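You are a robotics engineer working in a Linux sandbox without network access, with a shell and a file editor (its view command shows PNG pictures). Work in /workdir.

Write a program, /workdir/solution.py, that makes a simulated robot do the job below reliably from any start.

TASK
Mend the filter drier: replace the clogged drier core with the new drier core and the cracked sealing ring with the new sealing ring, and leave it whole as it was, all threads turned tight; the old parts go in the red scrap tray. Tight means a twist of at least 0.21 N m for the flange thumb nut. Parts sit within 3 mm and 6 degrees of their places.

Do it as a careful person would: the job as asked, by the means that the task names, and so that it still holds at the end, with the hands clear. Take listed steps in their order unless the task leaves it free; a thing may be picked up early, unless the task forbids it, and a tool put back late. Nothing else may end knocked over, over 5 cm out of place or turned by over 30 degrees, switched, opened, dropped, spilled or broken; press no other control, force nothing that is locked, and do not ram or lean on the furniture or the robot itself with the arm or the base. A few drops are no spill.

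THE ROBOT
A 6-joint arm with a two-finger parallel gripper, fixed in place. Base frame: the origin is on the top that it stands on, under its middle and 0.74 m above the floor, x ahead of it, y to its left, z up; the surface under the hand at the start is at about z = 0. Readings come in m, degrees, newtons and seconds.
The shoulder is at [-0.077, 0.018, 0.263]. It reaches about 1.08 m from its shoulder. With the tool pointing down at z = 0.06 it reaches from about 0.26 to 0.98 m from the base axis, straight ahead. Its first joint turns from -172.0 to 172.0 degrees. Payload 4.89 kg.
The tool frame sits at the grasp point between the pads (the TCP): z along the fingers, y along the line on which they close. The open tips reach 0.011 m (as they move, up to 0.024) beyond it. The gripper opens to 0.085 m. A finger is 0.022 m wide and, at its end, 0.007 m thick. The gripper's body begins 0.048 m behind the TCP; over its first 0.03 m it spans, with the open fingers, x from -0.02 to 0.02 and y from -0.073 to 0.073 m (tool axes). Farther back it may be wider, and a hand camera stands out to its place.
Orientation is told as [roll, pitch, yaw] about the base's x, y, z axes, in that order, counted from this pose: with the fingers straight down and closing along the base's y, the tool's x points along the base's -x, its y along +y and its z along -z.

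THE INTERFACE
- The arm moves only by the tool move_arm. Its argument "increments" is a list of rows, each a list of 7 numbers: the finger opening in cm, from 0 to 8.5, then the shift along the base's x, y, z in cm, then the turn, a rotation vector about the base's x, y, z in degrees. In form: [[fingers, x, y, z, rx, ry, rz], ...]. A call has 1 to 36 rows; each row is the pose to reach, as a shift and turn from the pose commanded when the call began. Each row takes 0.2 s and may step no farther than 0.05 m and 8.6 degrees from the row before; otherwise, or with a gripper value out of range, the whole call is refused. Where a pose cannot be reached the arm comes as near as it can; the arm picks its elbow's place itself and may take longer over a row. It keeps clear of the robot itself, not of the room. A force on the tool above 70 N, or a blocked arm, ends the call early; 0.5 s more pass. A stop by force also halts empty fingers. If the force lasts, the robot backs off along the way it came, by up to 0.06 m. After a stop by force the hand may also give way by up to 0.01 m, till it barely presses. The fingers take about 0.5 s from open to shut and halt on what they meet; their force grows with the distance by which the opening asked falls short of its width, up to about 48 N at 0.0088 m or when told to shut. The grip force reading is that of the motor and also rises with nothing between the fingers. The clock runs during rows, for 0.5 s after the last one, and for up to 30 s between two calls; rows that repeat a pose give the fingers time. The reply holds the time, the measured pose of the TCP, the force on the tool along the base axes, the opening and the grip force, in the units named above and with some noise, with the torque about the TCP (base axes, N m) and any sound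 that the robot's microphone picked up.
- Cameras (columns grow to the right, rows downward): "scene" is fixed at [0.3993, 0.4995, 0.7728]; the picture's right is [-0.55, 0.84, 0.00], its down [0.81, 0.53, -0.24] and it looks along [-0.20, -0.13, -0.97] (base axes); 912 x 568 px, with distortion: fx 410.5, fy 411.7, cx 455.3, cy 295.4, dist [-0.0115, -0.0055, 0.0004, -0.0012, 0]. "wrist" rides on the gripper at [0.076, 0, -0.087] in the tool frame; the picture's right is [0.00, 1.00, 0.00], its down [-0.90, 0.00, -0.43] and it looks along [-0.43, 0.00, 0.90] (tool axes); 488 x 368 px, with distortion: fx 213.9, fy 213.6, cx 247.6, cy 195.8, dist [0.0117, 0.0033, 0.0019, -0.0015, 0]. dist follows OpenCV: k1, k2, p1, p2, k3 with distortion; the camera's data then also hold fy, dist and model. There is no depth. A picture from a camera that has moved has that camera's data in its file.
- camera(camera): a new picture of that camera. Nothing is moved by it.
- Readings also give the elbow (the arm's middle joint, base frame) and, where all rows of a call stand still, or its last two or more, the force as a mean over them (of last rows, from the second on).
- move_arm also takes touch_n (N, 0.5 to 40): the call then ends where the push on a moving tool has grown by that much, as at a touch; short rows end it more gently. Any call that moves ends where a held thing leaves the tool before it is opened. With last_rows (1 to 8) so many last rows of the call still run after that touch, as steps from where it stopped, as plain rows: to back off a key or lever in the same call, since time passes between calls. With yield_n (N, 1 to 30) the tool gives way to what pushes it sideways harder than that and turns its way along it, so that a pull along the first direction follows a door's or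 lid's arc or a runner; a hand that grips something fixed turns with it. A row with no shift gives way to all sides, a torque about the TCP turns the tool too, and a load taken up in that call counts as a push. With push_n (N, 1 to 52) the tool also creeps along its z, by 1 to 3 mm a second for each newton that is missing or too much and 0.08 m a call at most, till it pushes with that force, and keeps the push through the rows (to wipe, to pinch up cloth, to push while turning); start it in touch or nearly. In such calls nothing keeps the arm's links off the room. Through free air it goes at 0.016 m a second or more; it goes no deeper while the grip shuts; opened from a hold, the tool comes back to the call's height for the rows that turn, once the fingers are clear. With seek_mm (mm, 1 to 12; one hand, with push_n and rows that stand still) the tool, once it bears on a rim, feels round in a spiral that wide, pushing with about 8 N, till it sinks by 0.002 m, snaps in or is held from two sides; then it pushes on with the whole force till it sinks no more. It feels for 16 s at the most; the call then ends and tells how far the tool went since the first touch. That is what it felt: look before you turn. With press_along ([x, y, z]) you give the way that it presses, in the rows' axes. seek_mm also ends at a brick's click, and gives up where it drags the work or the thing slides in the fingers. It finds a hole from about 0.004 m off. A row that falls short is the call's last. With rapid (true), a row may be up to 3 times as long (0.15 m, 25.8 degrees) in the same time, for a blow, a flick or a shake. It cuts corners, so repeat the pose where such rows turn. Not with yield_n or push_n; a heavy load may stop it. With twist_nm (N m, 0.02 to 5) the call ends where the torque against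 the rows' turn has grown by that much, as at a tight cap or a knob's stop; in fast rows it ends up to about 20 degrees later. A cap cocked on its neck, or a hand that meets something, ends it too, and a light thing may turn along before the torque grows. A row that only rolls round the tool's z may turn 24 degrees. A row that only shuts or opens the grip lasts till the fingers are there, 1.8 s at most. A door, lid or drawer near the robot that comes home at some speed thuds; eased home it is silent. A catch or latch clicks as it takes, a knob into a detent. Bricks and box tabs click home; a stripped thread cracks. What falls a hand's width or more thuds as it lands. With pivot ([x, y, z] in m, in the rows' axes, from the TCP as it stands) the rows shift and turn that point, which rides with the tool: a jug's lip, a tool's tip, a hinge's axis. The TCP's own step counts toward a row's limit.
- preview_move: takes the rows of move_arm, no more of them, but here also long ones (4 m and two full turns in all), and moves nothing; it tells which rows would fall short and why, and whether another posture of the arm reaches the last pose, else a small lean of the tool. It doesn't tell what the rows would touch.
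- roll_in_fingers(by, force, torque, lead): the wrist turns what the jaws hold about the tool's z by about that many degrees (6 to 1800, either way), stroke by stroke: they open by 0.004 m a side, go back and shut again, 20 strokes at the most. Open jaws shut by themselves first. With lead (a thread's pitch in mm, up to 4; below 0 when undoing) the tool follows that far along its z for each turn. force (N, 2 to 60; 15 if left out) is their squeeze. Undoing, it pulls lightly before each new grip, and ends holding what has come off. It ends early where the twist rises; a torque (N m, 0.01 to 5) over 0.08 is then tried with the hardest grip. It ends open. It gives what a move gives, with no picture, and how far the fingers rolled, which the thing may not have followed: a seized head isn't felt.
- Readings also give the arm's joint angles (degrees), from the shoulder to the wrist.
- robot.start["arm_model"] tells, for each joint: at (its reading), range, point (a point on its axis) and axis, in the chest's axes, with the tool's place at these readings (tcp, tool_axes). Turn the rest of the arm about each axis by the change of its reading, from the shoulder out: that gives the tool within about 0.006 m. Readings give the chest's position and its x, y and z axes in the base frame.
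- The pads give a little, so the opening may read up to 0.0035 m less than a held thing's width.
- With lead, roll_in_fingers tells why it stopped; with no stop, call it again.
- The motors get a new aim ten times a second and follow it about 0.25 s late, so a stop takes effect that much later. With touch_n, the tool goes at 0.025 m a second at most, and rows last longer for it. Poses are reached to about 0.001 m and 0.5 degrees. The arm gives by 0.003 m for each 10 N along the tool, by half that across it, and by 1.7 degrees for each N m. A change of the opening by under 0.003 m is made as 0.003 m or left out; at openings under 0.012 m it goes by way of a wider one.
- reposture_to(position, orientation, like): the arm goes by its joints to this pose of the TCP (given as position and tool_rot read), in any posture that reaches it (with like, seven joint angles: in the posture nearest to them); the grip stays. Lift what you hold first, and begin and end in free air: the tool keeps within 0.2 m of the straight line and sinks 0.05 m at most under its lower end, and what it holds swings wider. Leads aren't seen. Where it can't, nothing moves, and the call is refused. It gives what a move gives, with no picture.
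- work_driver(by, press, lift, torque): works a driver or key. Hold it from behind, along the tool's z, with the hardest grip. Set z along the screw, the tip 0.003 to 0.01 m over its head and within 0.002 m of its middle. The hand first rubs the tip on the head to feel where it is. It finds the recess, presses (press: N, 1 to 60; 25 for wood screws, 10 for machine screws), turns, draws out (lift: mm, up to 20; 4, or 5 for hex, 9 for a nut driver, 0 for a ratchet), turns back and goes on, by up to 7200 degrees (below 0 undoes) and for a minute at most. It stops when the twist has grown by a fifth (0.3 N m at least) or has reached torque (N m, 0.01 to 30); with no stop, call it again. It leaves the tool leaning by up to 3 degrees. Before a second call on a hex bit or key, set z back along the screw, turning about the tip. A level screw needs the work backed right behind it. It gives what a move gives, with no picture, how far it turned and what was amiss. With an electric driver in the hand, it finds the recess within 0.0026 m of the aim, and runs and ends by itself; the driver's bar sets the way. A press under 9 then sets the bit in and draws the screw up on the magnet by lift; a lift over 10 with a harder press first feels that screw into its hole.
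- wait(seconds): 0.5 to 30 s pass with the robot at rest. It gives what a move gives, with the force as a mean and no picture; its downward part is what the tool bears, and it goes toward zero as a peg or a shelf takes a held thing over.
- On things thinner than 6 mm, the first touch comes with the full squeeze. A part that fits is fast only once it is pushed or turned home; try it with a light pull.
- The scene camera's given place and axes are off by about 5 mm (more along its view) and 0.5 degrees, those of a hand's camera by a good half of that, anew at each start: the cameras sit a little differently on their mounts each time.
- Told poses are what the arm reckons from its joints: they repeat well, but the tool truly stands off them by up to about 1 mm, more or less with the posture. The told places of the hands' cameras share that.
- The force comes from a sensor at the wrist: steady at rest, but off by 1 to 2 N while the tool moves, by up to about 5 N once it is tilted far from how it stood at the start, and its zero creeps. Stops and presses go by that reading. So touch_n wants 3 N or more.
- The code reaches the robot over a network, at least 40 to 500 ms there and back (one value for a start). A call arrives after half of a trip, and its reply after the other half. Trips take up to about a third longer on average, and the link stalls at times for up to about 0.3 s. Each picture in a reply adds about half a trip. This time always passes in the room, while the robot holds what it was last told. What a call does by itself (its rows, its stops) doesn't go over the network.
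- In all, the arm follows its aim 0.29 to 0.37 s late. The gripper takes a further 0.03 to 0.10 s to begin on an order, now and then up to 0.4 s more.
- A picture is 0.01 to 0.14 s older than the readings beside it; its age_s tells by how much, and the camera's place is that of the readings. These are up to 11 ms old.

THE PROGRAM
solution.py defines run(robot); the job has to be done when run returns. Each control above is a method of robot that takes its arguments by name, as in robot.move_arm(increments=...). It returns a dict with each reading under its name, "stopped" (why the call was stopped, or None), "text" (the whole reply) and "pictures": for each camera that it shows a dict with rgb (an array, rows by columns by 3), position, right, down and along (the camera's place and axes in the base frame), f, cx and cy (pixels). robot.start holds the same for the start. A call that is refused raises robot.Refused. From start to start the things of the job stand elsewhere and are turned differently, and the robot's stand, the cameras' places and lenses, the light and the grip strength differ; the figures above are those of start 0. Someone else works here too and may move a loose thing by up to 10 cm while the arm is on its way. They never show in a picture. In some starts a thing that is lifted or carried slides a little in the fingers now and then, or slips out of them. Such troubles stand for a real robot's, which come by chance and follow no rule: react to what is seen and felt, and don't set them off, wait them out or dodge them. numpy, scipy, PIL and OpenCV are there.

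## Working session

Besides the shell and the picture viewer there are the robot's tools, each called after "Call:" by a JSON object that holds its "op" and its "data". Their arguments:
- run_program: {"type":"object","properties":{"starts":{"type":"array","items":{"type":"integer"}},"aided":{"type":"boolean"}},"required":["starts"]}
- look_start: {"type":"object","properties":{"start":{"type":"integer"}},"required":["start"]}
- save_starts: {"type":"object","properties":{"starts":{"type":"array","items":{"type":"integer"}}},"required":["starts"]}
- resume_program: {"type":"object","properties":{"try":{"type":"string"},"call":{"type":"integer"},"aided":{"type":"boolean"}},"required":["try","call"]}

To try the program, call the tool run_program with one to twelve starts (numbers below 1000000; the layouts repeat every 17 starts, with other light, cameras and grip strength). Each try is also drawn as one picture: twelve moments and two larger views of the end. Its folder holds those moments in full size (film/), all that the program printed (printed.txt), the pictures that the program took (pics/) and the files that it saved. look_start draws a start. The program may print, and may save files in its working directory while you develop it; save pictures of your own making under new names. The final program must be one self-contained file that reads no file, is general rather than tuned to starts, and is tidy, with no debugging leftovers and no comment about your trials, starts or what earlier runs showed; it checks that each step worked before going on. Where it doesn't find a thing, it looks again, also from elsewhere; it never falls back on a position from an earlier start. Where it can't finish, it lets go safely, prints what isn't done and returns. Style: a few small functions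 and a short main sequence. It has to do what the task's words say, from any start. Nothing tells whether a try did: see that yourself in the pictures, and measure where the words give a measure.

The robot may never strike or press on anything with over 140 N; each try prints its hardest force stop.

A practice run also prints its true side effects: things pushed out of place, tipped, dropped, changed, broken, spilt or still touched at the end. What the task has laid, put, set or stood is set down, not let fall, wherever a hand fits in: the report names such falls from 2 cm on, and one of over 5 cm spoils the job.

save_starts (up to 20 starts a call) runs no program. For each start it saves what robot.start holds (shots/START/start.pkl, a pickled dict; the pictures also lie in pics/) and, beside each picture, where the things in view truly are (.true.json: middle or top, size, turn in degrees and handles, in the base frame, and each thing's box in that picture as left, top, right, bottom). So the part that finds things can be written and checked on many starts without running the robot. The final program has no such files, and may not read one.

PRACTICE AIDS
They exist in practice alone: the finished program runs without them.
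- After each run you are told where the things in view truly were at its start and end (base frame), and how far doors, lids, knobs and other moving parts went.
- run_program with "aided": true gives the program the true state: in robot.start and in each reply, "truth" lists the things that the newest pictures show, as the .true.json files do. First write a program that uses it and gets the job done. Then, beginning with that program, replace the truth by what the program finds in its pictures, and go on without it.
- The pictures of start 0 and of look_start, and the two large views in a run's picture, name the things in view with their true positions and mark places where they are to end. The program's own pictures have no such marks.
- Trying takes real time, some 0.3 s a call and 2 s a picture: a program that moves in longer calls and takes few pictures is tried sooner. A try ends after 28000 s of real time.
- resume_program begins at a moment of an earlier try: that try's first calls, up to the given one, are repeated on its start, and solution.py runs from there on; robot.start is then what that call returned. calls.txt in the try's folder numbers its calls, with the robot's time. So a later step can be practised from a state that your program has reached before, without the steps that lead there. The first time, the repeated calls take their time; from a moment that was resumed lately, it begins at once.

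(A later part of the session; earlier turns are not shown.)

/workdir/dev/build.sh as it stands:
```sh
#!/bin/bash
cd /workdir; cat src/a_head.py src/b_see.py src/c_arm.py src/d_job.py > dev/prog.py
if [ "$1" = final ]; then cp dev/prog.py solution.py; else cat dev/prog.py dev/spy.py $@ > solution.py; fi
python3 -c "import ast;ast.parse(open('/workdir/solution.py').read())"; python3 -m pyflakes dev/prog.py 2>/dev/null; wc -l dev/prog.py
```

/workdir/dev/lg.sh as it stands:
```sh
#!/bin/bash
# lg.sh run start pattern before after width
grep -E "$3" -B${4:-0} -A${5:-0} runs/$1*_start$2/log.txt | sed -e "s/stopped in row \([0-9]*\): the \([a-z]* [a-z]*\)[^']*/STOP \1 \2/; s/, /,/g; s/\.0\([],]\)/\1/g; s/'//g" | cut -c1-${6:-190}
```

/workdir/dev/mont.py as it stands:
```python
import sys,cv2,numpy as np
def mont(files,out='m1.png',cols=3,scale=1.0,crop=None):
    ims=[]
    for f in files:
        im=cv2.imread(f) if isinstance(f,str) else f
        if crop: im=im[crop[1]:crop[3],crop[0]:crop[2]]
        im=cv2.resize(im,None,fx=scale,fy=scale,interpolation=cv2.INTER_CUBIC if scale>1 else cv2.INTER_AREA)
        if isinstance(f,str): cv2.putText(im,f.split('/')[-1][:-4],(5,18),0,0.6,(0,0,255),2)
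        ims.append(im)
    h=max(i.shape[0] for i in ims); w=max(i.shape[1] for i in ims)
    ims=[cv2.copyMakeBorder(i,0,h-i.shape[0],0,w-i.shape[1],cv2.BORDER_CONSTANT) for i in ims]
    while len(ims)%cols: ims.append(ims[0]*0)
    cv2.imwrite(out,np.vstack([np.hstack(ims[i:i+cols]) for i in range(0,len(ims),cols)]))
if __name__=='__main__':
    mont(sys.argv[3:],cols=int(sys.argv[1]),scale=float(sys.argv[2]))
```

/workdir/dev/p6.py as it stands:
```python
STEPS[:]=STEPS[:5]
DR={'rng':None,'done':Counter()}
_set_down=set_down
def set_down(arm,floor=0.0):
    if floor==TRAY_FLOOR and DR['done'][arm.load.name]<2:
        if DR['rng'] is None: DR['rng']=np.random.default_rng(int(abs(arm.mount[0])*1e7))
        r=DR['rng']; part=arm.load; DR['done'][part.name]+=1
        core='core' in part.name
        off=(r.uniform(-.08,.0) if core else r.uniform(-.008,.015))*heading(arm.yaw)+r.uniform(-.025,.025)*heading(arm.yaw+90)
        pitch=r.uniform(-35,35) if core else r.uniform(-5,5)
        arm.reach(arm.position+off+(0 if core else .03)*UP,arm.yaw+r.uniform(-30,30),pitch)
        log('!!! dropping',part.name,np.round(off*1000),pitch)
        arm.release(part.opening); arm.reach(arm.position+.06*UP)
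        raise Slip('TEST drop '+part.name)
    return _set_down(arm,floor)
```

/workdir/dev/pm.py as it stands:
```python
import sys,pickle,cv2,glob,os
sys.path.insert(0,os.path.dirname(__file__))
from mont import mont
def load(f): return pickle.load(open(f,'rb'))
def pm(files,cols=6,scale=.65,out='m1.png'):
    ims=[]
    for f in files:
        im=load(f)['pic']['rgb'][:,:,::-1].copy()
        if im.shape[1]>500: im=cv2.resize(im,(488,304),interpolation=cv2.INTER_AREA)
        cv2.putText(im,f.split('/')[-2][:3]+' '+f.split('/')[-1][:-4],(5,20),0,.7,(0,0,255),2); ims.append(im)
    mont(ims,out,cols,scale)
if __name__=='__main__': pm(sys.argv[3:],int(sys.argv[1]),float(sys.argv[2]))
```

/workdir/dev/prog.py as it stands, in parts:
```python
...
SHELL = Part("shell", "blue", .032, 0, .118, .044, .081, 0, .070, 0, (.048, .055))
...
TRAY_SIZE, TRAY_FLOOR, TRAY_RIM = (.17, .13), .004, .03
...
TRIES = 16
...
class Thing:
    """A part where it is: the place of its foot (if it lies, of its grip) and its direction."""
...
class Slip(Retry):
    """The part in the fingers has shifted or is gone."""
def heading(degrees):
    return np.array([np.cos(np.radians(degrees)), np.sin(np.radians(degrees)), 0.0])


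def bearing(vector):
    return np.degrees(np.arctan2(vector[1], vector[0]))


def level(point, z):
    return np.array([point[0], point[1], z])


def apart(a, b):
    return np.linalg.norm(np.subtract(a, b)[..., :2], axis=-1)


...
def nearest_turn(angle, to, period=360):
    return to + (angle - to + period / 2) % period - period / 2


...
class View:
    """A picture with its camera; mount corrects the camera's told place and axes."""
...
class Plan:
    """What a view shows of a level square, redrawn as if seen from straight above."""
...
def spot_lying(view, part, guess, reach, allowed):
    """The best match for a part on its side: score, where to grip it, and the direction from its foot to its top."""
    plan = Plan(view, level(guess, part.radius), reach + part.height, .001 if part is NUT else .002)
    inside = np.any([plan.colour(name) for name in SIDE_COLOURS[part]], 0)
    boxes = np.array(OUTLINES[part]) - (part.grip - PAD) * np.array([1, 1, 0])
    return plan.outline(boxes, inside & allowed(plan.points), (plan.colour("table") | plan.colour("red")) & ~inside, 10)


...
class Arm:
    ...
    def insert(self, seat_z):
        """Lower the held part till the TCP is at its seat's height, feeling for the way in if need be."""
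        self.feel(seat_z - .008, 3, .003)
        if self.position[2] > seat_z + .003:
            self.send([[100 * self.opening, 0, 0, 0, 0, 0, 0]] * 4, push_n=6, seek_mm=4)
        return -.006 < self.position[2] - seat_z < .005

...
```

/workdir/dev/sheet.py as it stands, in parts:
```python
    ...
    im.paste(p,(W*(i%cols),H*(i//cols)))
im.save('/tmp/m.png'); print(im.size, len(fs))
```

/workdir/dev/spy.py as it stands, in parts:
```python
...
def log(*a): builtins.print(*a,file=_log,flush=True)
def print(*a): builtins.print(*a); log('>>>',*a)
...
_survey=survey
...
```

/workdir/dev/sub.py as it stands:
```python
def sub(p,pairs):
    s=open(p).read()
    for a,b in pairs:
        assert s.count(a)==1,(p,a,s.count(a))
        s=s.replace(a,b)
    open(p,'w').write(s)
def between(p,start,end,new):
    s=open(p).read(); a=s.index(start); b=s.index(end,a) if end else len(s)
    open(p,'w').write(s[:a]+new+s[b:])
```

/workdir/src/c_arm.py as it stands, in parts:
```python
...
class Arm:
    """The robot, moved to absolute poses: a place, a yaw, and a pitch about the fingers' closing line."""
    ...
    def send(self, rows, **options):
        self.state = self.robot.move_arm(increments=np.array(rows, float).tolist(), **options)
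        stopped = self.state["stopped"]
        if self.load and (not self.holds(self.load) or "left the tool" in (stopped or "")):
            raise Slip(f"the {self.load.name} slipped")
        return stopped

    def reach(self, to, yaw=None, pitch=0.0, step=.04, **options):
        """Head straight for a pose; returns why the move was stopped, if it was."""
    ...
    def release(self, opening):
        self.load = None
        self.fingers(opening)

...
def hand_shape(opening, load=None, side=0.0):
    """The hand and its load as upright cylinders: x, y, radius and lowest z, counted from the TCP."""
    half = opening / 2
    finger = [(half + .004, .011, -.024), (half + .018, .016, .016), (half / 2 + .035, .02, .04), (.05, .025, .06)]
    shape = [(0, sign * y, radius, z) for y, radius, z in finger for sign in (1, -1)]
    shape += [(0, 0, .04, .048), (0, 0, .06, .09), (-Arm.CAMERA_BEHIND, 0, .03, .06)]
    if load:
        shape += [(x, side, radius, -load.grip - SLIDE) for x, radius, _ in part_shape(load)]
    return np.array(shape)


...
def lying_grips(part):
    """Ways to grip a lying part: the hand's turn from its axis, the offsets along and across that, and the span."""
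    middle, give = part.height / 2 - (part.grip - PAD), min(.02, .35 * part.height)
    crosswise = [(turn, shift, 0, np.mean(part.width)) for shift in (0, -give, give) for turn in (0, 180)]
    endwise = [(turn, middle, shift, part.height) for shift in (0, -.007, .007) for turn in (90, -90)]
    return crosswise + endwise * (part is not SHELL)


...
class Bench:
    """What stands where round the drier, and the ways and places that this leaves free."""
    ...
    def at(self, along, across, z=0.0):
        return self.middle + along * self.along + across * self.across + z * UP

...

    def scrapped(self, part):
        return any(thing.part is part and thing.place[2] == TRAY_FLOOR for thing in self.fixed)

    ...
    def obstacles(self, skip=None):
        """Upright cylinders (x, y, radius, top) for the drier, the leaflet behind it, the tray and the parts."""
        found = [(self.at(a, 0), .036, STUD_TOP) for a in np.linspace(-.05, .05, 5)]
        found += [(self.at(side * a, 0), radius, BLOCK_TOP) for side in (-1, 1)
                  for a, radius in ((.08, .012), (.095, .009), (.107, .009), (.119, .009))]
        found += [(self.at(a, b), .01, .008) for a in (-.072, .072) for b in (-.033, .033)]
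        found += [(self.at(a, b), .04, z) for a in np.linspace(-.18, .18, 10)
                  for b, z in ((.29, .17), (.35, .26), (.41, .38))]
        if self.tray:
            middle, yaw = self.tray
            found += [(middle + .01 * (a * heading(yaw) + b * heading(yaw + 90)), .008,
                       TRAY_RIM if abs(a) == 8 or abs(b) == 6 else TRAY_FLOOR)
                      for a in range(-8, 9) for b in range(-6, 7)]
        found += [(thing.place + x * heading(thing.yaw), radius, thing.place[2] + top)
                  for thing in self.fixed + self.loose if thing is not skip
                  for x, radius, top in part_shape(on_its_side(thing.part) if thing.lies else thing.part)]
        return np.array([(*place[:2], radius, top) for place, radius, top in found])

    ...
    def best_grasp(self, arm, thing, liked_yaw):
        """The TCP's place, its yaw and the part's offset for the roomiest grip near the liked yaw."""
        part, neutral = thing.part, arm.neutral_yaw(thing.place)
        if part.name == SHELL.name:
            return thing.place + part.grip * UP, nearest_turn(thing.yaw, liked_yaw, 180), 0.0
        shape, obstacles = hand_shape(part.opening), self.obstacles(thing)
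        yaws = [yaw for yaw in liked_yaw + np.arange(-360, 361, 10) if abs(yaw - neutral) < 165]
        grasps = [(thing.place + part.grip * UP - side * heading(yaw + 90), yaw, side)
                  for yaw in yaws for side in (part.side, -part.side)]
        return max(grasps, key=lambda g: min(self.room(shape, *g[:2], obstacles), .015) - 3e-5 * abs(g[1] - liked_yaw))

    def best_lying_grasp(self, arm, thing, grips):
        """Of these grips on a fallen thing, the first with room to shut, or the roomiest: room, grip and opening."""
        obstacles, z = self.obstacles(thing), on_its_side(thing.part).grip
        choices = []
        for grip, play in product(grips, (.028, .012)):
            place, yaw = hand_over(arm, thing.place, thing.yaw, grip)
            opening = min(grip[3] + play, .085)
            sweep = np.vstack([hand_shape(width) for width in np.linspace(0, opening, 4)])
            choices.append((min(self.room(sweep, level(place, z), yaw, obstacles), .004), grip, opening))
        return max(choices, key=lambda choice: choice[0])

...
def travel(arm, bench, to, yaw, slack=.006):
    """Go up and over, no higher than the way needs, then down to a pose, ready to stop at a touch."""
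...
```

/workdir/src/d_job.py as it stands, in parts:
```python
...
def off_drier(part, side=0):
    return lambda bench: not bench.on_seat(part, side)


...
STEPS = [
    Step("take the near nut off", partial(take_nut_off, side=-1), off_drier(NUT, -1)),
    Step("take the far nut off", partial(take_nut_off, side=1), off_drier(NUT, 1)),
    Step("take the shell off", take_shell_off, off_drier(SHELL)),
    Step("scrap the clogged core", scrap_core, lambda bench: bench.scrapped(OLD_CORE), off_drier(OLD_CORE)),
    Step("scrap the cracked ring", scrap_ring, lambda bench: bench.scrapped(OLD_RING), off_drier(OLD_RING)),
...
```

Call:
{"op": "run_program", "data": {"starts": [500,501,502,503,506,508,509,510], "aided": true}}

```text
start 500: the program ran to its end; ended at 1132 s after 571 calls; force stops 0; side effects: none; picture: runs/046_start500/film.png
truly, at the start (base frame, m): new drier core middle [0.535, 0.032, 0.038], turned 52.0 degrees; new sealing ring middle [0.345, -0.185, 0.004], turned -106.0 degrees; drier shell middle [0.615, -0.219, 0.103], turned -45.0 degrees; flange thumb nut middle [0.576, -0.18, 0.058], turned -45.0 degrees; flange thumb nut middle [0.655, -0.259, 0.058], turned -45.0 degrees; cracked sealing ring middle [0.615, -0.219, 0.04], turned -45.0 degrees; scrap top [0.799, -0.403, 0.004], turned -45.0 degrees
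truly, at the end (base frame, m): new drier core middle [0.535, 0.032, 0.038], turned 52.0 degrees; new sealing ring middle [0.345, -0.185, 0.004], turned -106.0 degrees; drier shell middle [0.488, -0.347, 0.059], turned -45.0 degrees; flange thumb nut middle [0.481, -0.17, 0.008], turned -149.0 degrees; flange thumb nut middle [0.665, -0.352, 0.008], turned 153.0 degrees; clogged drier core middle [0.792, -0.338, 0.035], turned 11.0 degrees; cracked sealing ring middle [0.82, -0.427, 0.008], turned -35.0 degrees; scrap top [0.796, -0.399, 0.004], turned -44.0 degrees; drier leaflet middle [0.87, 0.04, 0.243], turned -45.0 degrees
Trying again: TEST drop clogged core.
Trying again: the tray's wall is too close to the clogged core.
Trying again: the tray's wall is too close to the clogged core.
Trying again: the tray's wall is too close to the clogged core.
Trying again: the tray's wall is too close to the clogged core.
Trying again: the tray's wall is too close to the clogged core.
Trying again: the tray's wall is too close to the clogged core.
Trying again: the tray's wall is too close to the clogged core.
Trying again: the tray's wall is too close to the clogged core.
Trying again: the tray's wall is too close to the clogged core.
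Trying again: the tray's wall is too close to the clogged core.
Trying again: the tray's wall is too close to the clogged core.
Trying again: the tray's wall is too close to the clogged core.
Trying again: the tray's wall is too close to the clogged core.
Trying again: the tray's wall is too close to the clogged core.
Trying again: the tray's wall is too close to the clogged core.
Trying again: TEST drop cracked ring.
Trying again: TEST drop cracked ring.
Not done: scrap the clogged core.

start 501: the program ran to its end; ended at 1723 s after 734 calls; force stops 0; side effects: none; picture: runs/046_start501/film.png
truly, at the start (base frame, m): new drier core middle [0.299, 0.362, 0.038], turned 174.0 degrees; new sealing ring middle [0.071, 0.396, 0.004], turned -91.0 degrees; drier shell middle [0.22, 0.54, 0.103], turned 90.0 degrees; flange thumb nut middle [0.22, 0.484, 0.058], turned 90.0 degrees; flange thumb nut middle [0.22, 0.596, 0.058], turned 90.0 degrees; scrap top [0.22, 0.8, 0.004], turned 90.0 degrees; drier leaflet middle [-0.14, 0.542, 0.243], turned 92.0 degrees
truly, at the end (base frame, m): new drier core middle [0.299, 0.362, 0.038], turned 174.0 degrees; new sealing ring middle [0.071, 0.396, 0.004], turned -91.0 degrees; drier shell middle [0.308, 0.536, 0.037], turned 93.0 degrees; flange thumb nut middle [0.14, 0.43, 0.008], turned -83.0 degrees; flange thumb nut middle [0.15, 0.66, 0.008], turned -56.0 degrees; clogged drier core middle [0.252, 0.829, 0.023], turned 159.0 degrees; cracked sealing ring middle [0.219, 0.541, 0.04], turned 87.0 degrees; scrap top [0.221, 0.8, 0.004], turned 90.0 degrees; red scrap tray middle [0.221, 0.8, 0.015], turned 90.0 degrees
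Trying again: the shell slipped.
Trying again: TEST drop clogged core.
Trying again: TEST drop clogged core.
Trying again: the tray's wall is too close to the clogged core.
Trying again: the tray's wall is too close to the clogged core.
Trying again: the tray's wall is too close to the clogged core.
Trying again: the tray's wall is too close to the clogged core.
Trying again: the tray's wall is too close to the clogged core.
Trying again: the tray's wall is too close to the clogged core.
Trying again: the tray's wall is too close to the clogged core.
Trying again: the tray's wall is too close to the clogged core.
Trying again: the tray's wall is too close to the clogged core.
Trying again: the tray's wall is too close to the clogged core.
Trying again: the tray's wall is too close to the clogged core.
Trying again: the tray's wall is too close to the clogged core.
Trying again: the tray's wall is too close to the clogged core.
Trying again: the tray's wall is too close to the clogged core.
Trying again: the cracked ring was not gripped.
Trying again: the cracked ring was not gripped.
Trying again: the cracked ring was not gripped.
Trying again: the cracked ring was not gripped.
Trying again: the cracked ring was not gripped.
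Trying again: the cracked ring was not gripped.
Trying again: the cracked ring was not gripped.
Trying again: the cracked ring was not gripped.
Trying again: the cracked ring was not gripped.
Trying again: the cracked ring was not gripped.
Trying again: the cracked ring was not gripped.
Trying again: the cracked ring was not gripped.
Trying again: the cracked ring was not gripped.
Trying again: the cracked ring was not gripped.
Trying again: the cracked ring was not gripped.
Trying again: the cracked ring was not gripped.
Stopped: no try to scrap the cracked ring worked.
Not done: scrap the clogged core, scrap the cracked ring.

start 502: the program ran to its end; ended at 1637 s after 687 calls; force stops 0; side effects: none; picture: runs/046_start502/film.png
truly, at the start (base frame, m): new drier core middle [0.3, -0.419, 0.038], turned 22.0 degrees; new sealing ring middle [0.306, -0.302, 0.004], turned -102.0 degrees; drier shell middle [0.28, -0.59, 0.103], turned -90.0 degrees; flange thumb nut middle [0.28, -0.534, 0.058], turned -90.0 degrees; flange thumb nut middle [0.28, -0.646, 0.058], turned -90.0 degrees; scrap top [0.28, -0.85, 0.004], turned -90.0 degrees; drier leaflet middle [0.644, -0.59, 0.243], turned -90.0 degrees
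truly, at the end (base frame, m): new drier core middle [0.3, -0.419, 0.038], turned 22.0 degrees; new sealing ring middle [0.306, -0.302, 0.004], turned -102.0 degrees; drier shell middle [0.12, -0.58, 0.059], turned -90.0 degrees; flange thumb nut middle [0.22, -0.46, 0.008], turned 160.0 degrees; flange thumb nut middle [0.21, -0.71, 0.008], turned -47.0 degrees; clogged drier core middle [0.307, -0.817, 0.023], turned -14.0 degrees; cracked sealing ring middle [0.315, -0.867, 0.028], turned -127.0 degrees; scrap top [0.281, -0.85, 0.004], turned -90.0 degrees; red scrap tray middle [0.281, -0.85, 0.015], turned -90.0 degrees
Trying again: TEST drop clogged core.
Trying again: the tray's wall is too close to the clogged core.
Trying again: the tray's wall is too close to the clogged core.
Trying again: the tray's wall is too close to the clogged core.
Trying again: the tray's wall is too close to the clogged core.
Trying again: the tray's wall is too close to the clogged core.
Trying again: the tray's wall is too close to the clogged core.
Trying again: the tray's wall is too close to the clogged core.
Trying again: the tray's wall is too close to the clogged core.
Trying again: the tray's wall is too close to the clogged core.
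Trying again: the tray's wall is too close to the clogged core.
Trying again: the tray's wall is too close to the clogged core.
Trying again: the tray's wall is too close to the clogged core.
Trying again: the tray's wall is too close to the clogged core.
Trying again: the tray's wall is too close to the clogged core.
Trying again: the tray's wall is too close to the clogged core.
Trying again: TEST drop cracked ring.
Trying again: the cracked ring is not to be seen.
Trying again: the cracked ring is not to be seen.
Trying again: the cracked ring is not to be seen.
Trying again: the cracked ring is not to be seen.
Trying again: the cracked ring is not to be seen.
Trying again: the cracked ring is not to be seen.
Trying again: the cracked ring is not to be seen.
Trying again: the cracked ring is not to be seen.
Trying again: the cracked ring is not to be seen.
Trying again: the cracked ring is not to be seen.
Trying again: the cracked ring is not to be seen.
Trying again: the cracked ring is not to be seen.
Trying again: the cracked ring is not to be seen.
Trying again: the cracked ring is not to be seen.
Trying again: the cracked ring is not to be seen.
Not done: scrap the clogged core, scrap the cracked ring.

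start 503: the program ran to its end; ended at 1330 s after 603 calls; force stops 0; side effects: none; picture: runs/046_start503/film.png
truly, at the start (base frame, m): new drier core middle [0.46, -0.487, 0.038], turned 164.0 degrees; new sealing ring middle [0.414, -0.334, 0.004], turned -111.0 degrees; drier shell middle [0.28, -0.59, 0.103], turned -90.0 degrees; flange thumb nut middle [0.28, -0.534, 0.058], turned -90.0 degrees; flange thumb nut middle [0.28, -0.646, 0.058], turned -90.0 degrees; scrap top [0.28, -0.85, 0.004], turned -90.0 degrees; drier leaflet middle [0.644, -0.59, 0.243], turned -90.0 degrees
truly, at the end (base frame, m): new drier core middle [0.46, -0.487, 0.038], turned 164.0 degrees; new sealing ring middle [0.414, -0.334, 0.004], turned -111.0 degrees; drier shell middle [0.121, -0.439, 0.059], turned -90.0 degrees; flange thumb nut middle [0.34, -0.461, 0.008], turned 59.0 degrees; clogged drier core middle [0.247, -0.891, 0.023], turned 33.0 degrees; cracked sealing ring middle [0.28, -0.81, 0.008], turned -89.0 degrees; scrap top [0.279, -0.851, 0.004], turned -90.0 degrees; red scrap tray middle [0.279, -0.851, 0.015], turned -90.0 degrees
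Trying again: TEST drop clogged core.
Trying again: the tray's wall is too close to the clogged core.
Trying again: the tray's wall is too close to the clogged core.
Trying again: the tray's wall is too close to the clogged core.
Trying again: the tray's wall is too close to the clogged core.
Trying again: the tray's wall is too close to the clogged core.
Trying again: the tray's wall is too close to the clogged core.
Trying again: the tray's wall is too close to the clogged core.
Trying again: the tray's wall is too close to the clogged core.
Trying again: the tray's wall is too close to the clogged core.
Trying again: the tray's wall is too close to the clogged core.
Trying again: the tray's wall is too close to the clogged core.
Trying again: the tray's wall is too close to the clogged core.
Trying again: the tray's wall is too close to the clogged core.
Trying again: the tray's wall is too close to the clogged core.
Trying again: the tray's wall is too close to the clogged core.
Trying again: TEST drop cracked ring.
Trying again: TEST drop cracked ring.
Trying again: the hand did not get to [ 0.289 -0.859  0.052].
Trying again: the hand did not get to [ 0.289 -0.859  0.052].
Not done: scrap the clogged core.

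start 506: the program ran to its end; ended at 1103 s after 405 calls; force stops 0; side effects: none; picture: runs/046_start506/film.png
truly, at the start (base frame, m): new drier core middle [0.271, -0.395, 0.038], turned -151.0 degrees; new sealing ring middle [0.111, -0.59, 0.004], turned 174.0 degrees; drier shell middle [0.28, -0.59, 0.103], turned -90.0 degrees; flange thumb nut middle [0.28, -0.534, 0.058], turned -90.0 degrees; flange thumb nut middle [0.28, -0.646, 0.058], turned -90.0 degrees; scrap top [0.28, -0.85, 0.004], turned -90.0 degrees; drier leaflet middle [0.644, -0.59, 0.243], turned -90.0 degrees
truly, at the end (base frame, m): new drier core middle [0.271, -0.395, 0.038], turned -151.0 degrees; new sealing ring middle [0.111, -0.59, 0.004], turned 174.0 degrees; drier shell middle [0.4, -0.431, 0.059], turned -90.0 degrees; flange thumb nut middle [0.216, -0.448, 0.008], turned 11.0 degrees; flange thumb nut middle [0.21, -0.709, 0.008], turned 0.0 degrees; clogged drier core middle [0.278, -0.877, 0.042], turned 43.0 degrees; cracked sealing ring middle [0.279, -0.807, 0.008], turned -86.0 degrees; scrap top [0.28, -0.845, 0.004], turned -90.0 degrees; drier leaflet middle [0.644, -0.59, 0.243], turned -90.0 degrees; red scrap tray middle [0.28, -0.845, 0.015], turned -90.0 degrees
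Trying again: TEST drop clogged core.
Trying again: the clogged core had to be stood up.
Trying again: the clogged core slipped.
Trying again: the lying clogged core slipped.
Trying again: the clogged core had to be stood up.
Trying again: TEST drop clogged core.
Trying again: the clogged core had to be stood up.
Trying again: TEST drop cracked ring.
Trying again: TEST drop cracked ring.
Done: the drier is mended and the old parts are in the tray.

start 508: the program ran to its end; ended at 1266 s after 552 calls; force stops 0; side effects: none; picture: runs/046_start508/film.png
truly, at the start (base frame, m): new drier core middle [0.354, 0.277, 0.038], turned 43.0 degrees; new sealing ring middle [0.269, 0.319, 0.004], turned 20.0 degrees; drier shell middle [0.502, 0.332, 0.103], turned 45.0 degrees; flange thumb nut middle [0.462, 0.293, 0.058], turned 45.0 degrees; flange thumb nut middle [0.542, 0.372, 0.058], turned 45.0 degrees; scrap top [0.686, 0.516, 0.004], turned 45.0 degrees
truly, at the end (base frame, m): new drier core middle [0.354, 0.277, 0.038], turned 43.0 degrees; new sealing ring middle [0.269, 0.319, 0.004], turned 20.0 degrees; drier shell middle [0.63, 0.206, 0.059], turned 45.0 degrees; flange thumb nut middle [0.453, 0.198, 0.008], turned -104.0 degrees; flange thumb nut middle [0.551, 0.467, 0.008], turned -150.0 degrees; clogged drier core middle [0.702, 0.572, 0.036], turned -140.0 degrees; cracked sealing ring middle [0.66, 0.494, 0.008], turned 46.0 degrees; scrap top [0.687, 0.519, 0.004], turned 44.0 degrees; red scrap tray middle [0.687, 0.519, 0.015], turned 44.0 degrees
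Trying again: TEST drop clogged core.
Trying again: the clogged core had to be stood up.
Trying again: TEST drop clogged core.
Trying again: the tray's wall is too close to the clogged core.
Trying again: the tray's wall is too close to the clogged core.
Trying again: the tray's wall is too close to the clogged core.
Trying again: the tray's wall is too close to the clogged core.
Trying again: the tray's wall is too close to the clogged core.
Trying again: the tray's wall is too close to the clogged core.
Trying again: the tray's wall is too close to the clogged core.
Trying again: the tray's wall is too close to the clogged core.
Trying again: the tray's wall is too close to the clogged core.
Trying again: the tray's wall is too close to the clogged core.
Trying again: the tray's wall is too close to the clogged core.
Trying again: the tray's wall is too close to the clogged core.
Trying again: the tray's wall is too close to the clogged core.
Trying again: TEST drop cracked ring.
Trying again: TEST drop cracked ring.
Not done: scrap the clogged core.

start 509: the program ran to its end; ended at 1137 s after 609 calls; force stops 0; side effects: none; picture: runs/046_start509/film.png
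truly, at the start (base frame, m): new drier core middle [0.333, -0.414, 0.038], turned -4.0 degrees; new sealing ring middle [0.412, -0.725, 0.004], turned 127.0 degrees; drier shell middle [0.28, -0.59, 0.103], turned -90.0 degrees; flange thumb nut middle [0.28, -0.534, 0.058], turned -90.0 degrees; flange thumb nut middle [0.28, -0.646, 0.058], turned -90.0 degrees; scrap top [0.28, -0.85, 0.004], turned -90.0 degrees; drier leaflet middle [0.644, -0.59, 0.243], turned -90.0 degrees
truly, at the end (base frame, m): new drier core middle [0.333, -0.414, 0.038], turned -4.0 degrees; new sealing ring middle [0.412, -0.725, 0.004], turned 127.0 degrees; drier shell middle [0.119, -0.579, 0.059], turned -89.0 degrees; flange thumb nut middle [0.22, -0.46, 0.008], turned 120.0 degrees; flange thumb nut middle [0.21, -0.71, 0.008], turned 107.0 degrees; clogged drier core middle [0.294, -0.8, 0.035], turned -86.0 degrees; cracked sealing ring middle [0.278, -0.877, 0.008], turned -134.0 degrees; scrap top [0.28, -0.847, 0.004], turned -89.0 degrees; drier leaflet middle [0.644, -0.59, 0.243], turned -90.0 degrees
Trying again: TEST drop clogged core.
Trying again: the tray's wall is too close to the clogged core.
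Trying again: the tray's wall is too close to the clogged core.
Trying again: the tray's wall is too close to the clogged core.
Trying again: the tray's wall is too close to the clogged core.
Trying again: the tray's wall is too close to the clogged core.
Trying again: the tray's wall is too close to the clogged core.
Trying again: the tray's wall is too close to the clogged core.
Trying again: the tray's wall is too close to the clogged core.
Trying again: the tray's wall is too close to the clogged core.
Trying again: the tray's wall is too close to the clogged core.
Trying again: the tray's wall is too close to the clogged core.
Trying again: the tray's wall is too close to the clogged core.
Trying again: the tray's wall is too close to the clogged core.
Trying again: the tray's wall is too close to the clogged core.
Trying again: the tray's wall is too close to the clogged core.
Trying again: TEST drop cracked ring.
Trying again: TEST drop cracked ring.
Not done: scrap the clogged core.

start 510: the program ran to its end; ended at 1316 s after 551 calls; force stops 0; side effects: fd core old was dropped, not set down; picture: runs/046_start510/film.png
truly, at the start (base frame, m): new drier core middle [0.262, 0.361, 0.038], turned 111.0 degrees; new sealing ring middle [0.019, 0.611, 0.004], turned 176.0 degrees; drier shell middle [0.17, 0.59, 0.103], turned 90.0 degrees; flange thumb nut middle [0.17, 0.534, 0.058], turned 90.0 degrees; flange thumb nut middle [0.17, 0.646, 0.058], turned 90.0 degrees; scrap top [0.17, 0.85, 0.004], turned 90.0 degrees
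truly, at the end (base frame, m): new drier core middle [0.262, 0.361, 0.038], turned 111.0 degrees; new sealing ring middle [0.019, 0.611, 0.004], turned 176.0 degrees; drier shell middle [0.35, 0.59, 0.059], turned 90.0 degrees; flange thumb nut middle [0.11, 0.46, 0.008], turned -120.0 degrees; flange thumb nut middle [0.11, 0.72, 0.008], turned -60.0 degrees; clogged drier core middle [0.138, 0.806, 0.023], turned -1.0 degrees; cracked sealing ring middle [0.164, 0.88, 0.008], turned 104.0 degrees; scrap top [0.169, 0.846, 0.004], turned 90.0 degrees; red scrap tray middle [0.169, 0.846, 0.015], turned 90.0 degrees
Trying again: TEST drop clogged core.
Trying again: the clogged core had to be stood up.
Trying again: TEST drop clogged core.
Trying again: the tray's wall is too close to the clogged core.
Trying again: the tray's wall is too close to the clogged core.
Trying again: the tray's wall is too close to the clogged core.
Trying again: the tray's wall is too close to the clogged core.
Trying again: the tray's wall is too close to the clogged core.
Trying again: the tray's wall is too close to the clogged core.
Trying again: the tray's wall is too close to the clogged core.
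Trying again: the tray's wall is too close to the clogged core.
Trying again: the tray's wall is too close to the clogged core.
Trying again: the tray's wall is too close to the clogged core.
Trying again: the tray's wall is too close to the clogged core.
Trying again: the tray's wall is too close to the clogged core.
Trying again: the tray's wall is too close to the clogged core.
Trying again: TEST drop cracked ring.
Trying again: TEST drop cracked ring.
Not done: scrap the clogged core.
```

```bash
cd /workdir && python3 - <<'E'
import sys,glob,pickle,numpy as np,cv2,re
sys.path.insert(0,'dev')
import prog as P
from mont import mont
ims=[];cases=[]
for st in (500,501,502,503,508,509,510):
    f=sorted(glob.glob(f'runs/046_start{st}/p*_look_down_on.pkl'))[-1]
    d=pickle.load(open(f,'rb')); v=P.View(d['pic'],d['mount'])
    t=[a for a in d['truth'] if 'clogged' in a['name'] and 'centre' in a][0]
    tr=[a for a in d['truth'] if 'scrap' in a['name']][0]
    pl=P.Plan(v,P.level(t['centre'],.02),.1,.0006)
    im=np.uint8(pl.rgb)[:,:,::-1].copy()
    s,place,yaw=P.spot_lying(v,P.OLD_CORE,np.array(t['centre']),.05,lambda p:np.ones(p.shape[:2],bool))
    px=lambda p:tuple(int(x) for x in ((p-pl.points[0,0])/.0006)[:2])
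    cv2.arrowedLine(im,px(place-.04*P.heading(yaw)),px(place+.035*P.heading(yaw)),(0,255,0),1)
    n=int(f.split('/')[-1][1:4]); L=open(f'runs/046_start{st}/log.txt').read(); L=L[:L.index(f'\n{n} SHOT')]
    m=re.findall(r'tray \[ *(\S+) +(\S+) .*?\] (\d+)',L)[-1]; mid=np.array([float(m[0]),float(m[1]),0])/1000; ty=float(m[2])
    C=[px(mid+a*.085*P.heading(ty)+b*.065*P.heading(ty+90)) for a,b in((1,1),(1,-1),(-1,-1),(-1,1))]
    cv2.polylines(im,[np.array(C)],True,(255,255,0),1)
    cv2.putText(im,f'{st}',(3,14),0,.5,(255,0,0),1); ims.append(im); cases.append((st,place,yaw,mid,ty,t,tr))
pickle.dump(cases,open('/tmp/cases.pk','wb'))
f=sorted(glob.glob(f'runs/046_start501/p*_survey.pkl'))[-5]
d=pickle.load(open(f,'rb')); v=P.View(d['pic'],d['mount']); ims.append(np.uint8(P.Plan(v,np.array([.25,.54,.03]),.15,.0009).rgb)[:,:,::-1].copy())
mont(ims,'/tmp/m.png',4,1); print(tr)
E
dev/lg.sh 046 501 "shell slipped" 3 0 200;  dev/lg.sh 046 501 "ring was not" 2 0 200 | head -3
```

```text
{'name': 'scrap', 'top': [0.169, 0.846, 0.004], 'size': [0.164, 0.124], 'yaw': 90.0}
94 take_shell_off/park/travel/rise/move t390 [219.8,539.9,228.9] 90 F [1,0,-5] Tz -0.03 w51.2 f47 [(shell,[-1,0,-22],0)] 
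95 take_shell_off/park/travel/move t392 [400,540.8,228.9] 90 F [0,1,-5] Tz -0.02 w51.2 f47 [(shell,[-1,0,-22],0)] 
96 take_shell_off/park/travel/move t393 [400.1,541.4,219.7] 90 F [0,0,0] Tz 0.01 w0.0 f38  [heard: thud,STOP 3 held thing]
>>> Trying again: the shell slipped.
437 scrap_ring/grip_on_drier/travel/move t1017 [220.8,540,76.8] 90 F [2,0,1] Tz -0.03 w65.2 f0 [(ring,[1,2,-37],0)] 
438 scrap_ring/grip_on_drier/grip/feel t1018 [220.3,540.1,66.1] 90 F [2,1,0] Tz -0.03 w65.2 f0 [(ring,[1,1,-26],0)] [STOP 4 force on]
>>> Trying again: the cracked ring was not gripped.
```

View /tmp/m.png

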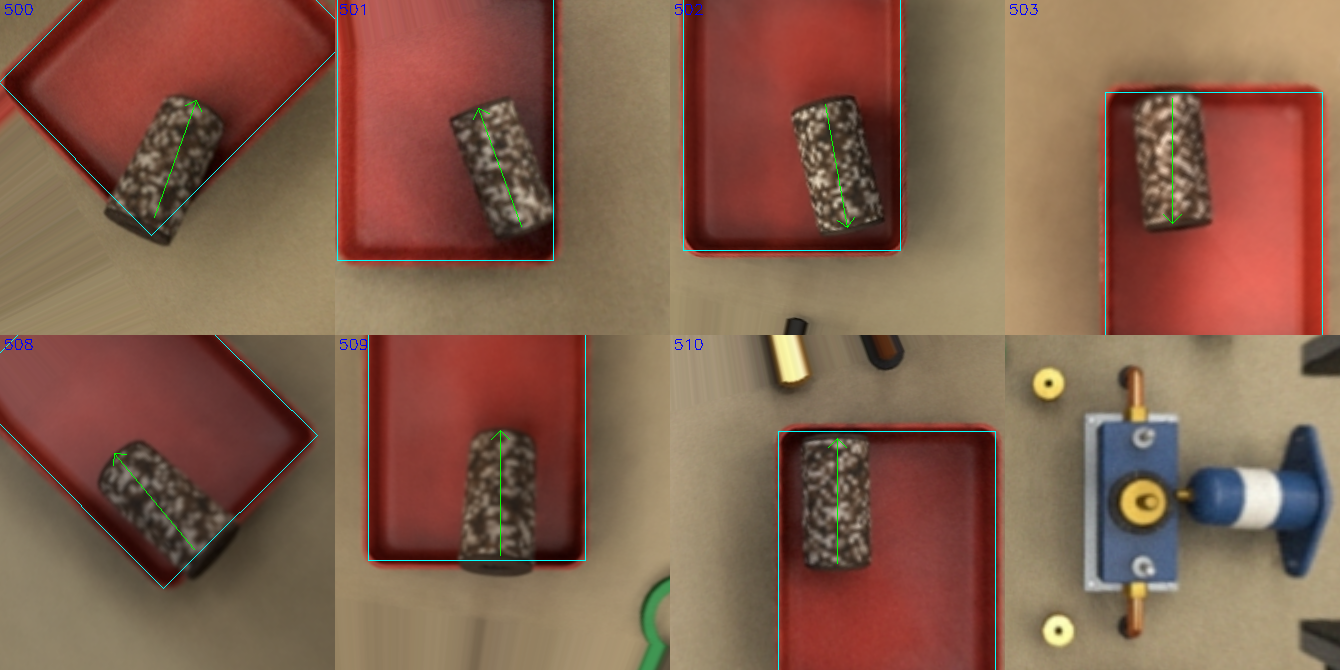

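```bash
cd /workdir && python3 - <<'E'
import sys; sys.path.insert(0,'dev')
from sub import *
sub('src/c_arm.py',[('''    finger = [(half + .004, .011, -.024), (half + .018, .016, .016), (half / 2 + .035, .02, .04), (.05, .025, .06)]
    shape = [(0, sign * y, radius, z) for y, radius, z in finger for sign in (1, -1)]
''','''    finger = [(x, half + .004, .004, -.024) for x in (-.008, 0, .008)]
    finger += [(0, half + .018, .016, .016), (0, half / 2 + .035, .02, .04), (0, .05, .025, .06)]
    shape = [(x, sign * y, radius, z) for x, y, radius, z in finger for sign in (1, -1)]
'''),
('''            found += [(middle + .01 * (a * heading(yaw) + b * heading(yaw + 90)), .008,
                       TRAY_RIM if abs(a) == 8 or abs(b) == 6 else TRAY_FLOOR)
''','''            found += [(middle + .0105 * (a * heading(yaw) + b * heading(yaw + 90)), .003,
                       TRAY_RIM if abs(a) == 8 or abs(b) == 6 else TRAY_FLOOR)
'''),
("obstacles), .015) - 3e-5","obstacles), .02) - 3e-5"),
("product(grips, (.028, .012))","product(grips, (.028, .01))"),
("np.linspace(0, opening, 4)","np.linspace(0, opening, 6)"),
("obstacles), .004), grip, opening)","obstacles), .006), grip, opening)"),
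('''    def scrapped(self, part):''','''    def set_aside(self, part):
        """Whether the part is far enough from the drier to leave the hand room there."""
        return all(apart(thing.place, self.middle) > .13 for thing in self.fixed + self.loose if thing.part is part)

    def scrapped(self, part):''')])
sub('src/d_job.py',[('take_shell_off, off_drier(SHELL)),','take_shell_off, lambda bench: bench.set_aside(SHELL), off_drier(SHELL)),')])
E
dev/build.sh dev/p6.py; python3 - <<'E'
import sys,pickle,numpy as np,time
sys.path.insert(0,'/workdir/dev')
import prog as P
class R: start={}
arm=P.Arm(R)
for st,place,yaw,mid,ty,t,tr in pickle.load(open('/tmp/cases.pk','rb')):
    y=P.nearest_turn(ty,P.bearing(mid),180)
    b=P.Bench(mid-.26*P.heading(y),y); b.tray=(mid,ty); th=P.Thing(P.OLD_CORE,place,yaw,True); t0=time.time()
    r,g,o=b.best_lying_grasp(arm,th,P.lying_grips(P.OLD_CORE)); print(st,round(r*1000,1),np.round(g,3),round(o,3),round(time.time()-t0,2))
E
```

```text
1144 dev/prog.py
500 -3.4 [0.    0.02  0.    0.038] 0.048 0.03
501 2.6 [1.8e+02 2.0e-02 0.0e+00 3.8e-02] 0.048 0.03
502 3.3 [ 0.    -0.02   0.     0.038] 0.048 0.03
503 2.9 [0.    0.02  0.    0.038] 0.048 0.03
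508 -1.9 [0.    0.02  0.    0.038] 0.048 0.03
509 6.0 [0.    0.    0.    0.038] 0.048 0.02
510 -1.6 [ 0.    -0.02   0.     0.038] 0.048 0.02
```

```bash
cd /workdir && python3 - <<'E'
import sys; sys.path.insert(0,'dev')
from sub import *
sub('src/c_arm.py',[('''    crosswise = [(turn, shift, 0, np.mean(part.width)) for shift in (0, -give, give) for turn in (0, 180)]
''','''    crosswise = [(turn, along, across, np.mean(part.width))
                 for across in (0, -.004, .004) for along in (0, -give, give) for turn in (0, 180)]
''')])
sub('dev/p6.py',[("STEPS[:]=STEPS[:5]\n",'''STEPS[:]=STEPS[:5]; TRIES=8
_park=park
def park(arm,bench):
    if arm.load.name=='shell' and not DR['done']['shell']:
        DR['done']['shell']=1; r=np.random.default_rng(int(abs(arm.mount[1])*1e7))
        s=max((1,-1),key=lambda s:min(apart(t.place,bench.at(0,s*.12)) for t in bench.loose))
        travel(arm,bench,bench.at(0,s*r.uniform(.09,.16),.13),bench.yaw)
        t=r.choice([0,40])*s*bench.along
        arm.send([[0,0,0,0,*(t*k/6)] for k in range(1,7)]); log('!!! dropping shell'); arm.release(.085)
        arm.send([[8.5,0,0,k*2,0,0,0] for k in range(1,5)]); arm.reach(arm.position)
        raise Slip('TEST drop shell')
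    return _park(arm,bench)
''')])
E
dev/build.sh dev/p6.py
```

```text
1145 dev/prog.py
```

Call:
{"op": "run_program", "data": {"starts": [500,501,502,503,508,510], "aided": true}}

```text
start 500: the program ran to its end; ended at 759 s after 279 calls; force stops 0; side effects: none; picture: runs/047_start500/film.png
truly, at the start (base frame, m): new drier core middle [0.535, 0.032, 0.038], turned 52.0 degrees; new sealing ring middle [0.345, -0.185, 0.004], turned -106.0 degrees; drier shell middle [0.615, -0.219, 0.103], turned -45.0 degrees; flange thumb nut middle [0.576, -0.18, 0.058], turned -45.0 degrees; flange thumb nut middle [0.655, -0.259, 0.058], turned -45.0 degrees; cracked sealing ring middle [0.615, -0.219, 0.04], turned -45.0 degrees; scrap top [0.799, -0.403, 0.004], turned -45.0 degrees
truly, at the end (base frame, m): new drier core middle [0.535, 0.032, 0.038], turned 52.0 degrees; new sealing ring middle [0.345, -0.185, 0.004], turned -106.0 degrees; drier shell middle [0.766, -0.067, 0.059], turned -45.0 degrees; flange thumb nut middle [0.481, -0.17, 0.008], turned -139.0 degrees; flange thumb nut middle [0.665, -0.354, 0.008], turned 153.0 degrees; clogged drier core middle [0.819, -0.433, 0.042], turned 165.0 degrees; cracked sealing ring middle [0.77, -0.378, 0.008], turned -44.0 degrees; scrap top [0.795, -0.406, 0.004], turned -44.0 degrees; drier leaflet middle [0.87, 0.04, 0.243], turned -45.0 degrees; red scrap tray middle [0.795, -0.406, 0.015], turned -44.0 degrees
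Trying again: TEST drop shell.
Trying again: TEST drop clogged core.
Trying again: TEST drop clogged core.
Trying again: the clogged core had to be stood up.
Trying again: TEST drop cracked ring.
Trying again: TEST drop cracked ring.
Done: the drier is mended and the old parts are in the tray.

start 501: the program ran to its end; ended at 1036 s after 443 calls; force stops 0; side effects: none; picture: runs/047_start501/film.png
truly, at the start (base frame, m): new drier core middle [0.299, 0.362, 0.038], turned 174.0 degrees; new sealing ring middle [0.071, 0.396, 0.004], turned -91.0 degrees; drier shell middle [0.22, 0.54, 0.103], turned 90.0 degrees; flange thumb nut middle [0.22, 0.484, 0.058], turned 90.0 degrees; flange thumb nut middle [0.22, 0.596, 0.058], turned 90.0 degrees; scrap top [0.22, 0.8, 0.004], turned 90.0 degrees; drier leaflet middle [-0.14, 0.542, 0.243], turned 92.0 degrees
truly, at the end (base frame, m): new drier core middle [0.299, 0.362, 0.038], turned 174.0 degrees; new sealing ring middle [0.071, 0.396, 0.004], turned -91.0 degrees; drier shell middle [0.487, 0.34, 0.059], turned -65.0 degrees; flange thumb nut middle [0.141, 0.43, 0.008], turned -75.0 degrees; flange thumb nut middle [0.16, 0.67, 0.008], turned -34.0 degrees; clogged drier core middle [0.223, 0.83, 0.042], turned 135.0 degrees; cracked sealing ring middle [0.223, 0.755, 0.008], turned 60.0 degrees; scrap top [0.223, 0.794, 0.004], turned 90.0 degrees; red scrap tray middle [0.223, 0.794, 0.015], turned 90.0 degrees
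Trying again: TEST drop shell.
Trying again: the shell had to be stood up.
Trying again: TEST drop clogged core.
Trying again: the lying clogged core slipped.
Trying again: the clogged core had to be stood up.
Trying again: TEST drop clogged core.
Trying again: the clogged core had to be stood up.
Trying again: TEST drop cracked ring.
Trying again: TEST drop cracked ring.
Done: the drier is mended and the old parts are in the tray.

start 502: the program ran to its end; ended at 856 s after 327 calls; force stops 0; side effects: none; picture: runs/047_start502/film.png
truly, at the start (base frame, m): new drier core middle [0.3, -0.419, 0.038], turned 22.0 degrees; new sealing ring middle [0.306, -0.302, 0.004], turned -102.0 degrees; drier shell middle [0.28, -0.59, 0.103], turned -90.0 degrees; flange thumb nut middle [0.28, -0.534, 0.058], turned -90.0 degrees; flange thumb nut middle [0.28, -0.646, 0.058], turned -90.0 degrees; scrap top [0.28, -0.85, 0.004], turned -90.0 degrees; drier leaflet middle [0.644, -0.59, 0.243], turned -90.0 degrees
truly, at the end (base frame, m): new drier core middle [0.3, -0.419, 0.038], turned 22.0 degrees; new sealing ring middle [0.306, -0.302, 0.004], turned -102.0 degrees; drier shell middle [0.449, -0.597, 0.059], turned -90.0 degrees; flange thumb nut middle [0.22, -0.46, 0.008], turned 160.0 degrees; flange thumb nut middle [0.341, -0.72, 0.008], turned -83.0 degrees; clogged drier core middle [0.282, -0.878, 0.042], turned 45.0 degrees; cracked sealing ring middle [0.281, -0.802, 0.008], turned -107.0 degrees; scrap top [0.281, -0.839, 0.004], turned -90.0 degrees; drier leaflet middle [0.644, -0.59, 0.243], turned -90.0 degrees; red scrap tray middle [0.281, -0.839, 0.015], turned -90.0 degrees
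Trying again: TEST drop shell.
Trying again: TEST drop clogged core.
Trying again: the clogged core had to be stood up.
Trying again: TEST drop clogged core.
Trying again: the clogged core had to be stood up.
Trying again: TEST drop cracked ring.
Trying again: TEST drop cracked ring.
Done: the drier is mended and the old parts are in the tray.

start 503: the program ran to its end; ended at 799 s after 298 calls; force stops 0; side effects: none; picture: runs/047_start503/film.png
truly, at the start (base frame, m): new drier core middle [0.46, -0.487, 0.038], turned 164.0 degrees; new sealing ring middle [0.414, -0.334, 0.004], turned -111.0 degrees; drier shell middle [0.28, -0.59, 0.103], turned -90.0 degrees; flange thumb nut middle [0.28, -0.534, 0.058], turned -90.0 degrees; flange thumb nut middle [0.28, -0.646, 0.058], turned -90.0 degrees; scrap top [0.28, -0.85, 0.004], turned -90.0 degrees; drier leaflet middle [0.644, -0.59, 0.243], turned -90.0 degrees
truly, at the end (base frame, m): new drier core middle [0.46, -0.487, 0.038], turned 164.0 degrees; new sealing ring middle [0.414, -0.334, 0.004], turned -111.0 degrees; drier shell middle [0.121, -0.581, 0.059], turned -90.0 degrees; flange thumb nut middle [0.219, -0.46, 0.008], turned 131.0 degrees; flange thumb nut middle [0.221, -0.72, 0.008], turned -56.0 degrees; clogged drier core middle [0.277, -0.877, 0.042], turned -114.0 degrees; cracked sealing ring middle [0.276, -0.816, 0.008], turned -84.0 degrees; scrap top [0.275, -0.856, 0.004], turned -90.0 degrees; drier leaflet middle [0.644, -0.59, 0.243], turned -90.0 degrees; red scrap tray middle [0.275, -0.856, 0.015], turned -90.0 degrees
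Trying again: TEST drop shell.
Trying again: TEST drop clogged core.
Trying again: TEST drop clogged core.
Trying again: the clogged core had to be stood up.
Trying again: TEST drop cracked ring.
Trying again: TEST drop cracked ring.
Done: the drier is mended and the old parts are in the tray.

start 508: the program ran to its end; ended at 952 s after 376 calls; force stops 0; side effects: none; picture: runs/047_start508/film.png
truly, at the start (base frame, m): new drier core middle [0.354, 0.277, 0.038], turned 43.0 degrees; new sealing ring middle [0.269, 0.319, 0.004], turned 20.0 degrees; drier shell middle [0.502, 0.332, 0.103], turned 45.0 degrees; flange thumb nut middle [0.462, 0.293, 0.058], turned 45.0 degrees; flange thumb nut middle [0.542, 0.372, 0.058], turned 45.0 degrees; scrap top [0.686, 0.516, 0.004], turned 45.0 degrees
truly, at the end (base frame, m): new drier core middle [0.354, 0.277, 0.038], turned 43.0 degrees; new sealing ring middle [0.269, 0.319, 0.004], turned 20.0 degrees; drier shell middle [0.387, 0.449, 0.059], turned 43.0 degrees; flange thumb nut middle [0.453, 0.198, 0.008], turned -94.0 degrees; flange thumb nut middle [0.552, 0.466, 0.008], turned -104.0 degrees; clogged drier core middle [0.717, 0.544, 0.042], turned -104.0 degrees; cracked sealing ring middle [0.652, 0.416, 0.022], turned 107.0 degrees; scrap top [0.69, 0.518, 0.004], turned 45.0 degrees; drier leaflet middle [0.245, 0.59, 0.243], turned 45.0 degrees; red scrap tray middle [0.69, 0.518, 0.015], turned 45.0 degrees
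Trying again: TEST drop shell.
Trying again: TEST drop clogged core.
Trying again: TEST drop clogged core.
Trying again: the lying clogged core was not gripped.
Trying again: the clogged core had to be stood up.
Trying again: the cracked ring slipped.
Trying again: the cracked ring is not where it was.
Trying again: the cracked ring is not where it was.
Trying again: the cracked ring is not where it was.
Trying again: the cracked ring is not where it was.
Trying again: the cracked ring is not where it was.
Trying again: the cracked ring is not where it was.
Trying again: the cracked ring is not where it was.
Not done: scrap the cracked ring.

start 510: the program ran to its end; ended at 878 s after 320 calls; force stops 0; side effects: none; picture: runs/047_start510/film.png
truly, at the start (base frame, m): new drier core middle [0.262, 0.361, 0.038], turned 111.0 degrees; new sealing ring middle [0.019, 0.611, 0.004], turned 176.0 degrees; drier shell middle [0.17, 0.59, 0.103], turned 90.0 degrees; flange thumb nut middle [0.17, 0.534, 0.058], turned 90.0 degrees; flange thumb nut middle [0.17, 0.646, 0.058], turned 90.0 degrees; scrap top [0.17, 0.85, 0.004], turned 90.0 degrees
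truly, at the end (base frame, m): new drier core middle [0.262, 0.361, 0.038], turned 111.0 degrees; new sealing ring middle [0.019, 0.611, 0.004], turned 176.0 degrees; drier shell middle [0.397, 0.609, 0.029], turned 102.0 degrees; flange thumb nut middle [0.11, 0.459, 0.008], turned -131.0 degrees; flange thumb nut middle [0.11, 0.72, 0.008], turned -60.0 degrees; clogged drier core middle [0.17, 0.886, 0.042], turned -6.0 degrees; cracked sealing ring middle [0.172, 0.808, 0.008], turned 96.0 degrees; scrap top [0.17, 0.848, 0.004], turned 90.0 degrees; drier leaflet middle [-0.194, 0.59, 0.243], turned 90.0 degrees; red scrap tray middle [0.17, 0.848, 0.015], turned 90.0 degrees
Trying again: TEST drop shell.
Trying again: TEST drop clogged core.
Trying again: the clogged core had to be stood up.
Trying again: TEST drop clogged core.
Trying again: the clogged core had to be stood up.
Trying again: TEST drop cracked ring.
Trying again: TEST drop cracked ring.
Done: the drier is mended and the old parts are in the tray.
```

```bash
cd /workdir && dev/lg.sh 047 508 "ring slipped" 4 0 200; python3 - <<'E'
import sys,glob
sys.path.insert(0,'dev')
from pm import pm
fs=sorted(glob.glob('runs/047_start508/p*.pkl'))
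pm(fs[-8:],4,.75,'/tmp/m.png')
E
```

```text
247 scrap_ring/grip_on_drier/grip/fingers t703 [502.1,332.2,57.3] 45 F [0,0,1] Tz 0.02 w55.0 f38 [(ring,[0,0,-17],0)] 
248 scrap_ring/move t706 [501.9,331.5,104] 45 F [0,0,-1] Tz 0.0 w29.3 f19 [(ring,[0,0,-23],0)] 
249 scrap_ring/scrap/travel/rise/move t707 [501.9,331.5,120.1] 45 F [-1,0,-1] Tz 0.0 w29.3 f19 [(ring,[0,-1,-23],1)] 
250 scrap_ring/scrap/travel/move t708 [654.5,486.5,120.5] 45 F [-1,0,0] Tz 0.01 w23.8 f0  [STOP 6 held thing]
>>> Trying again: the cracked ring slipped.
```

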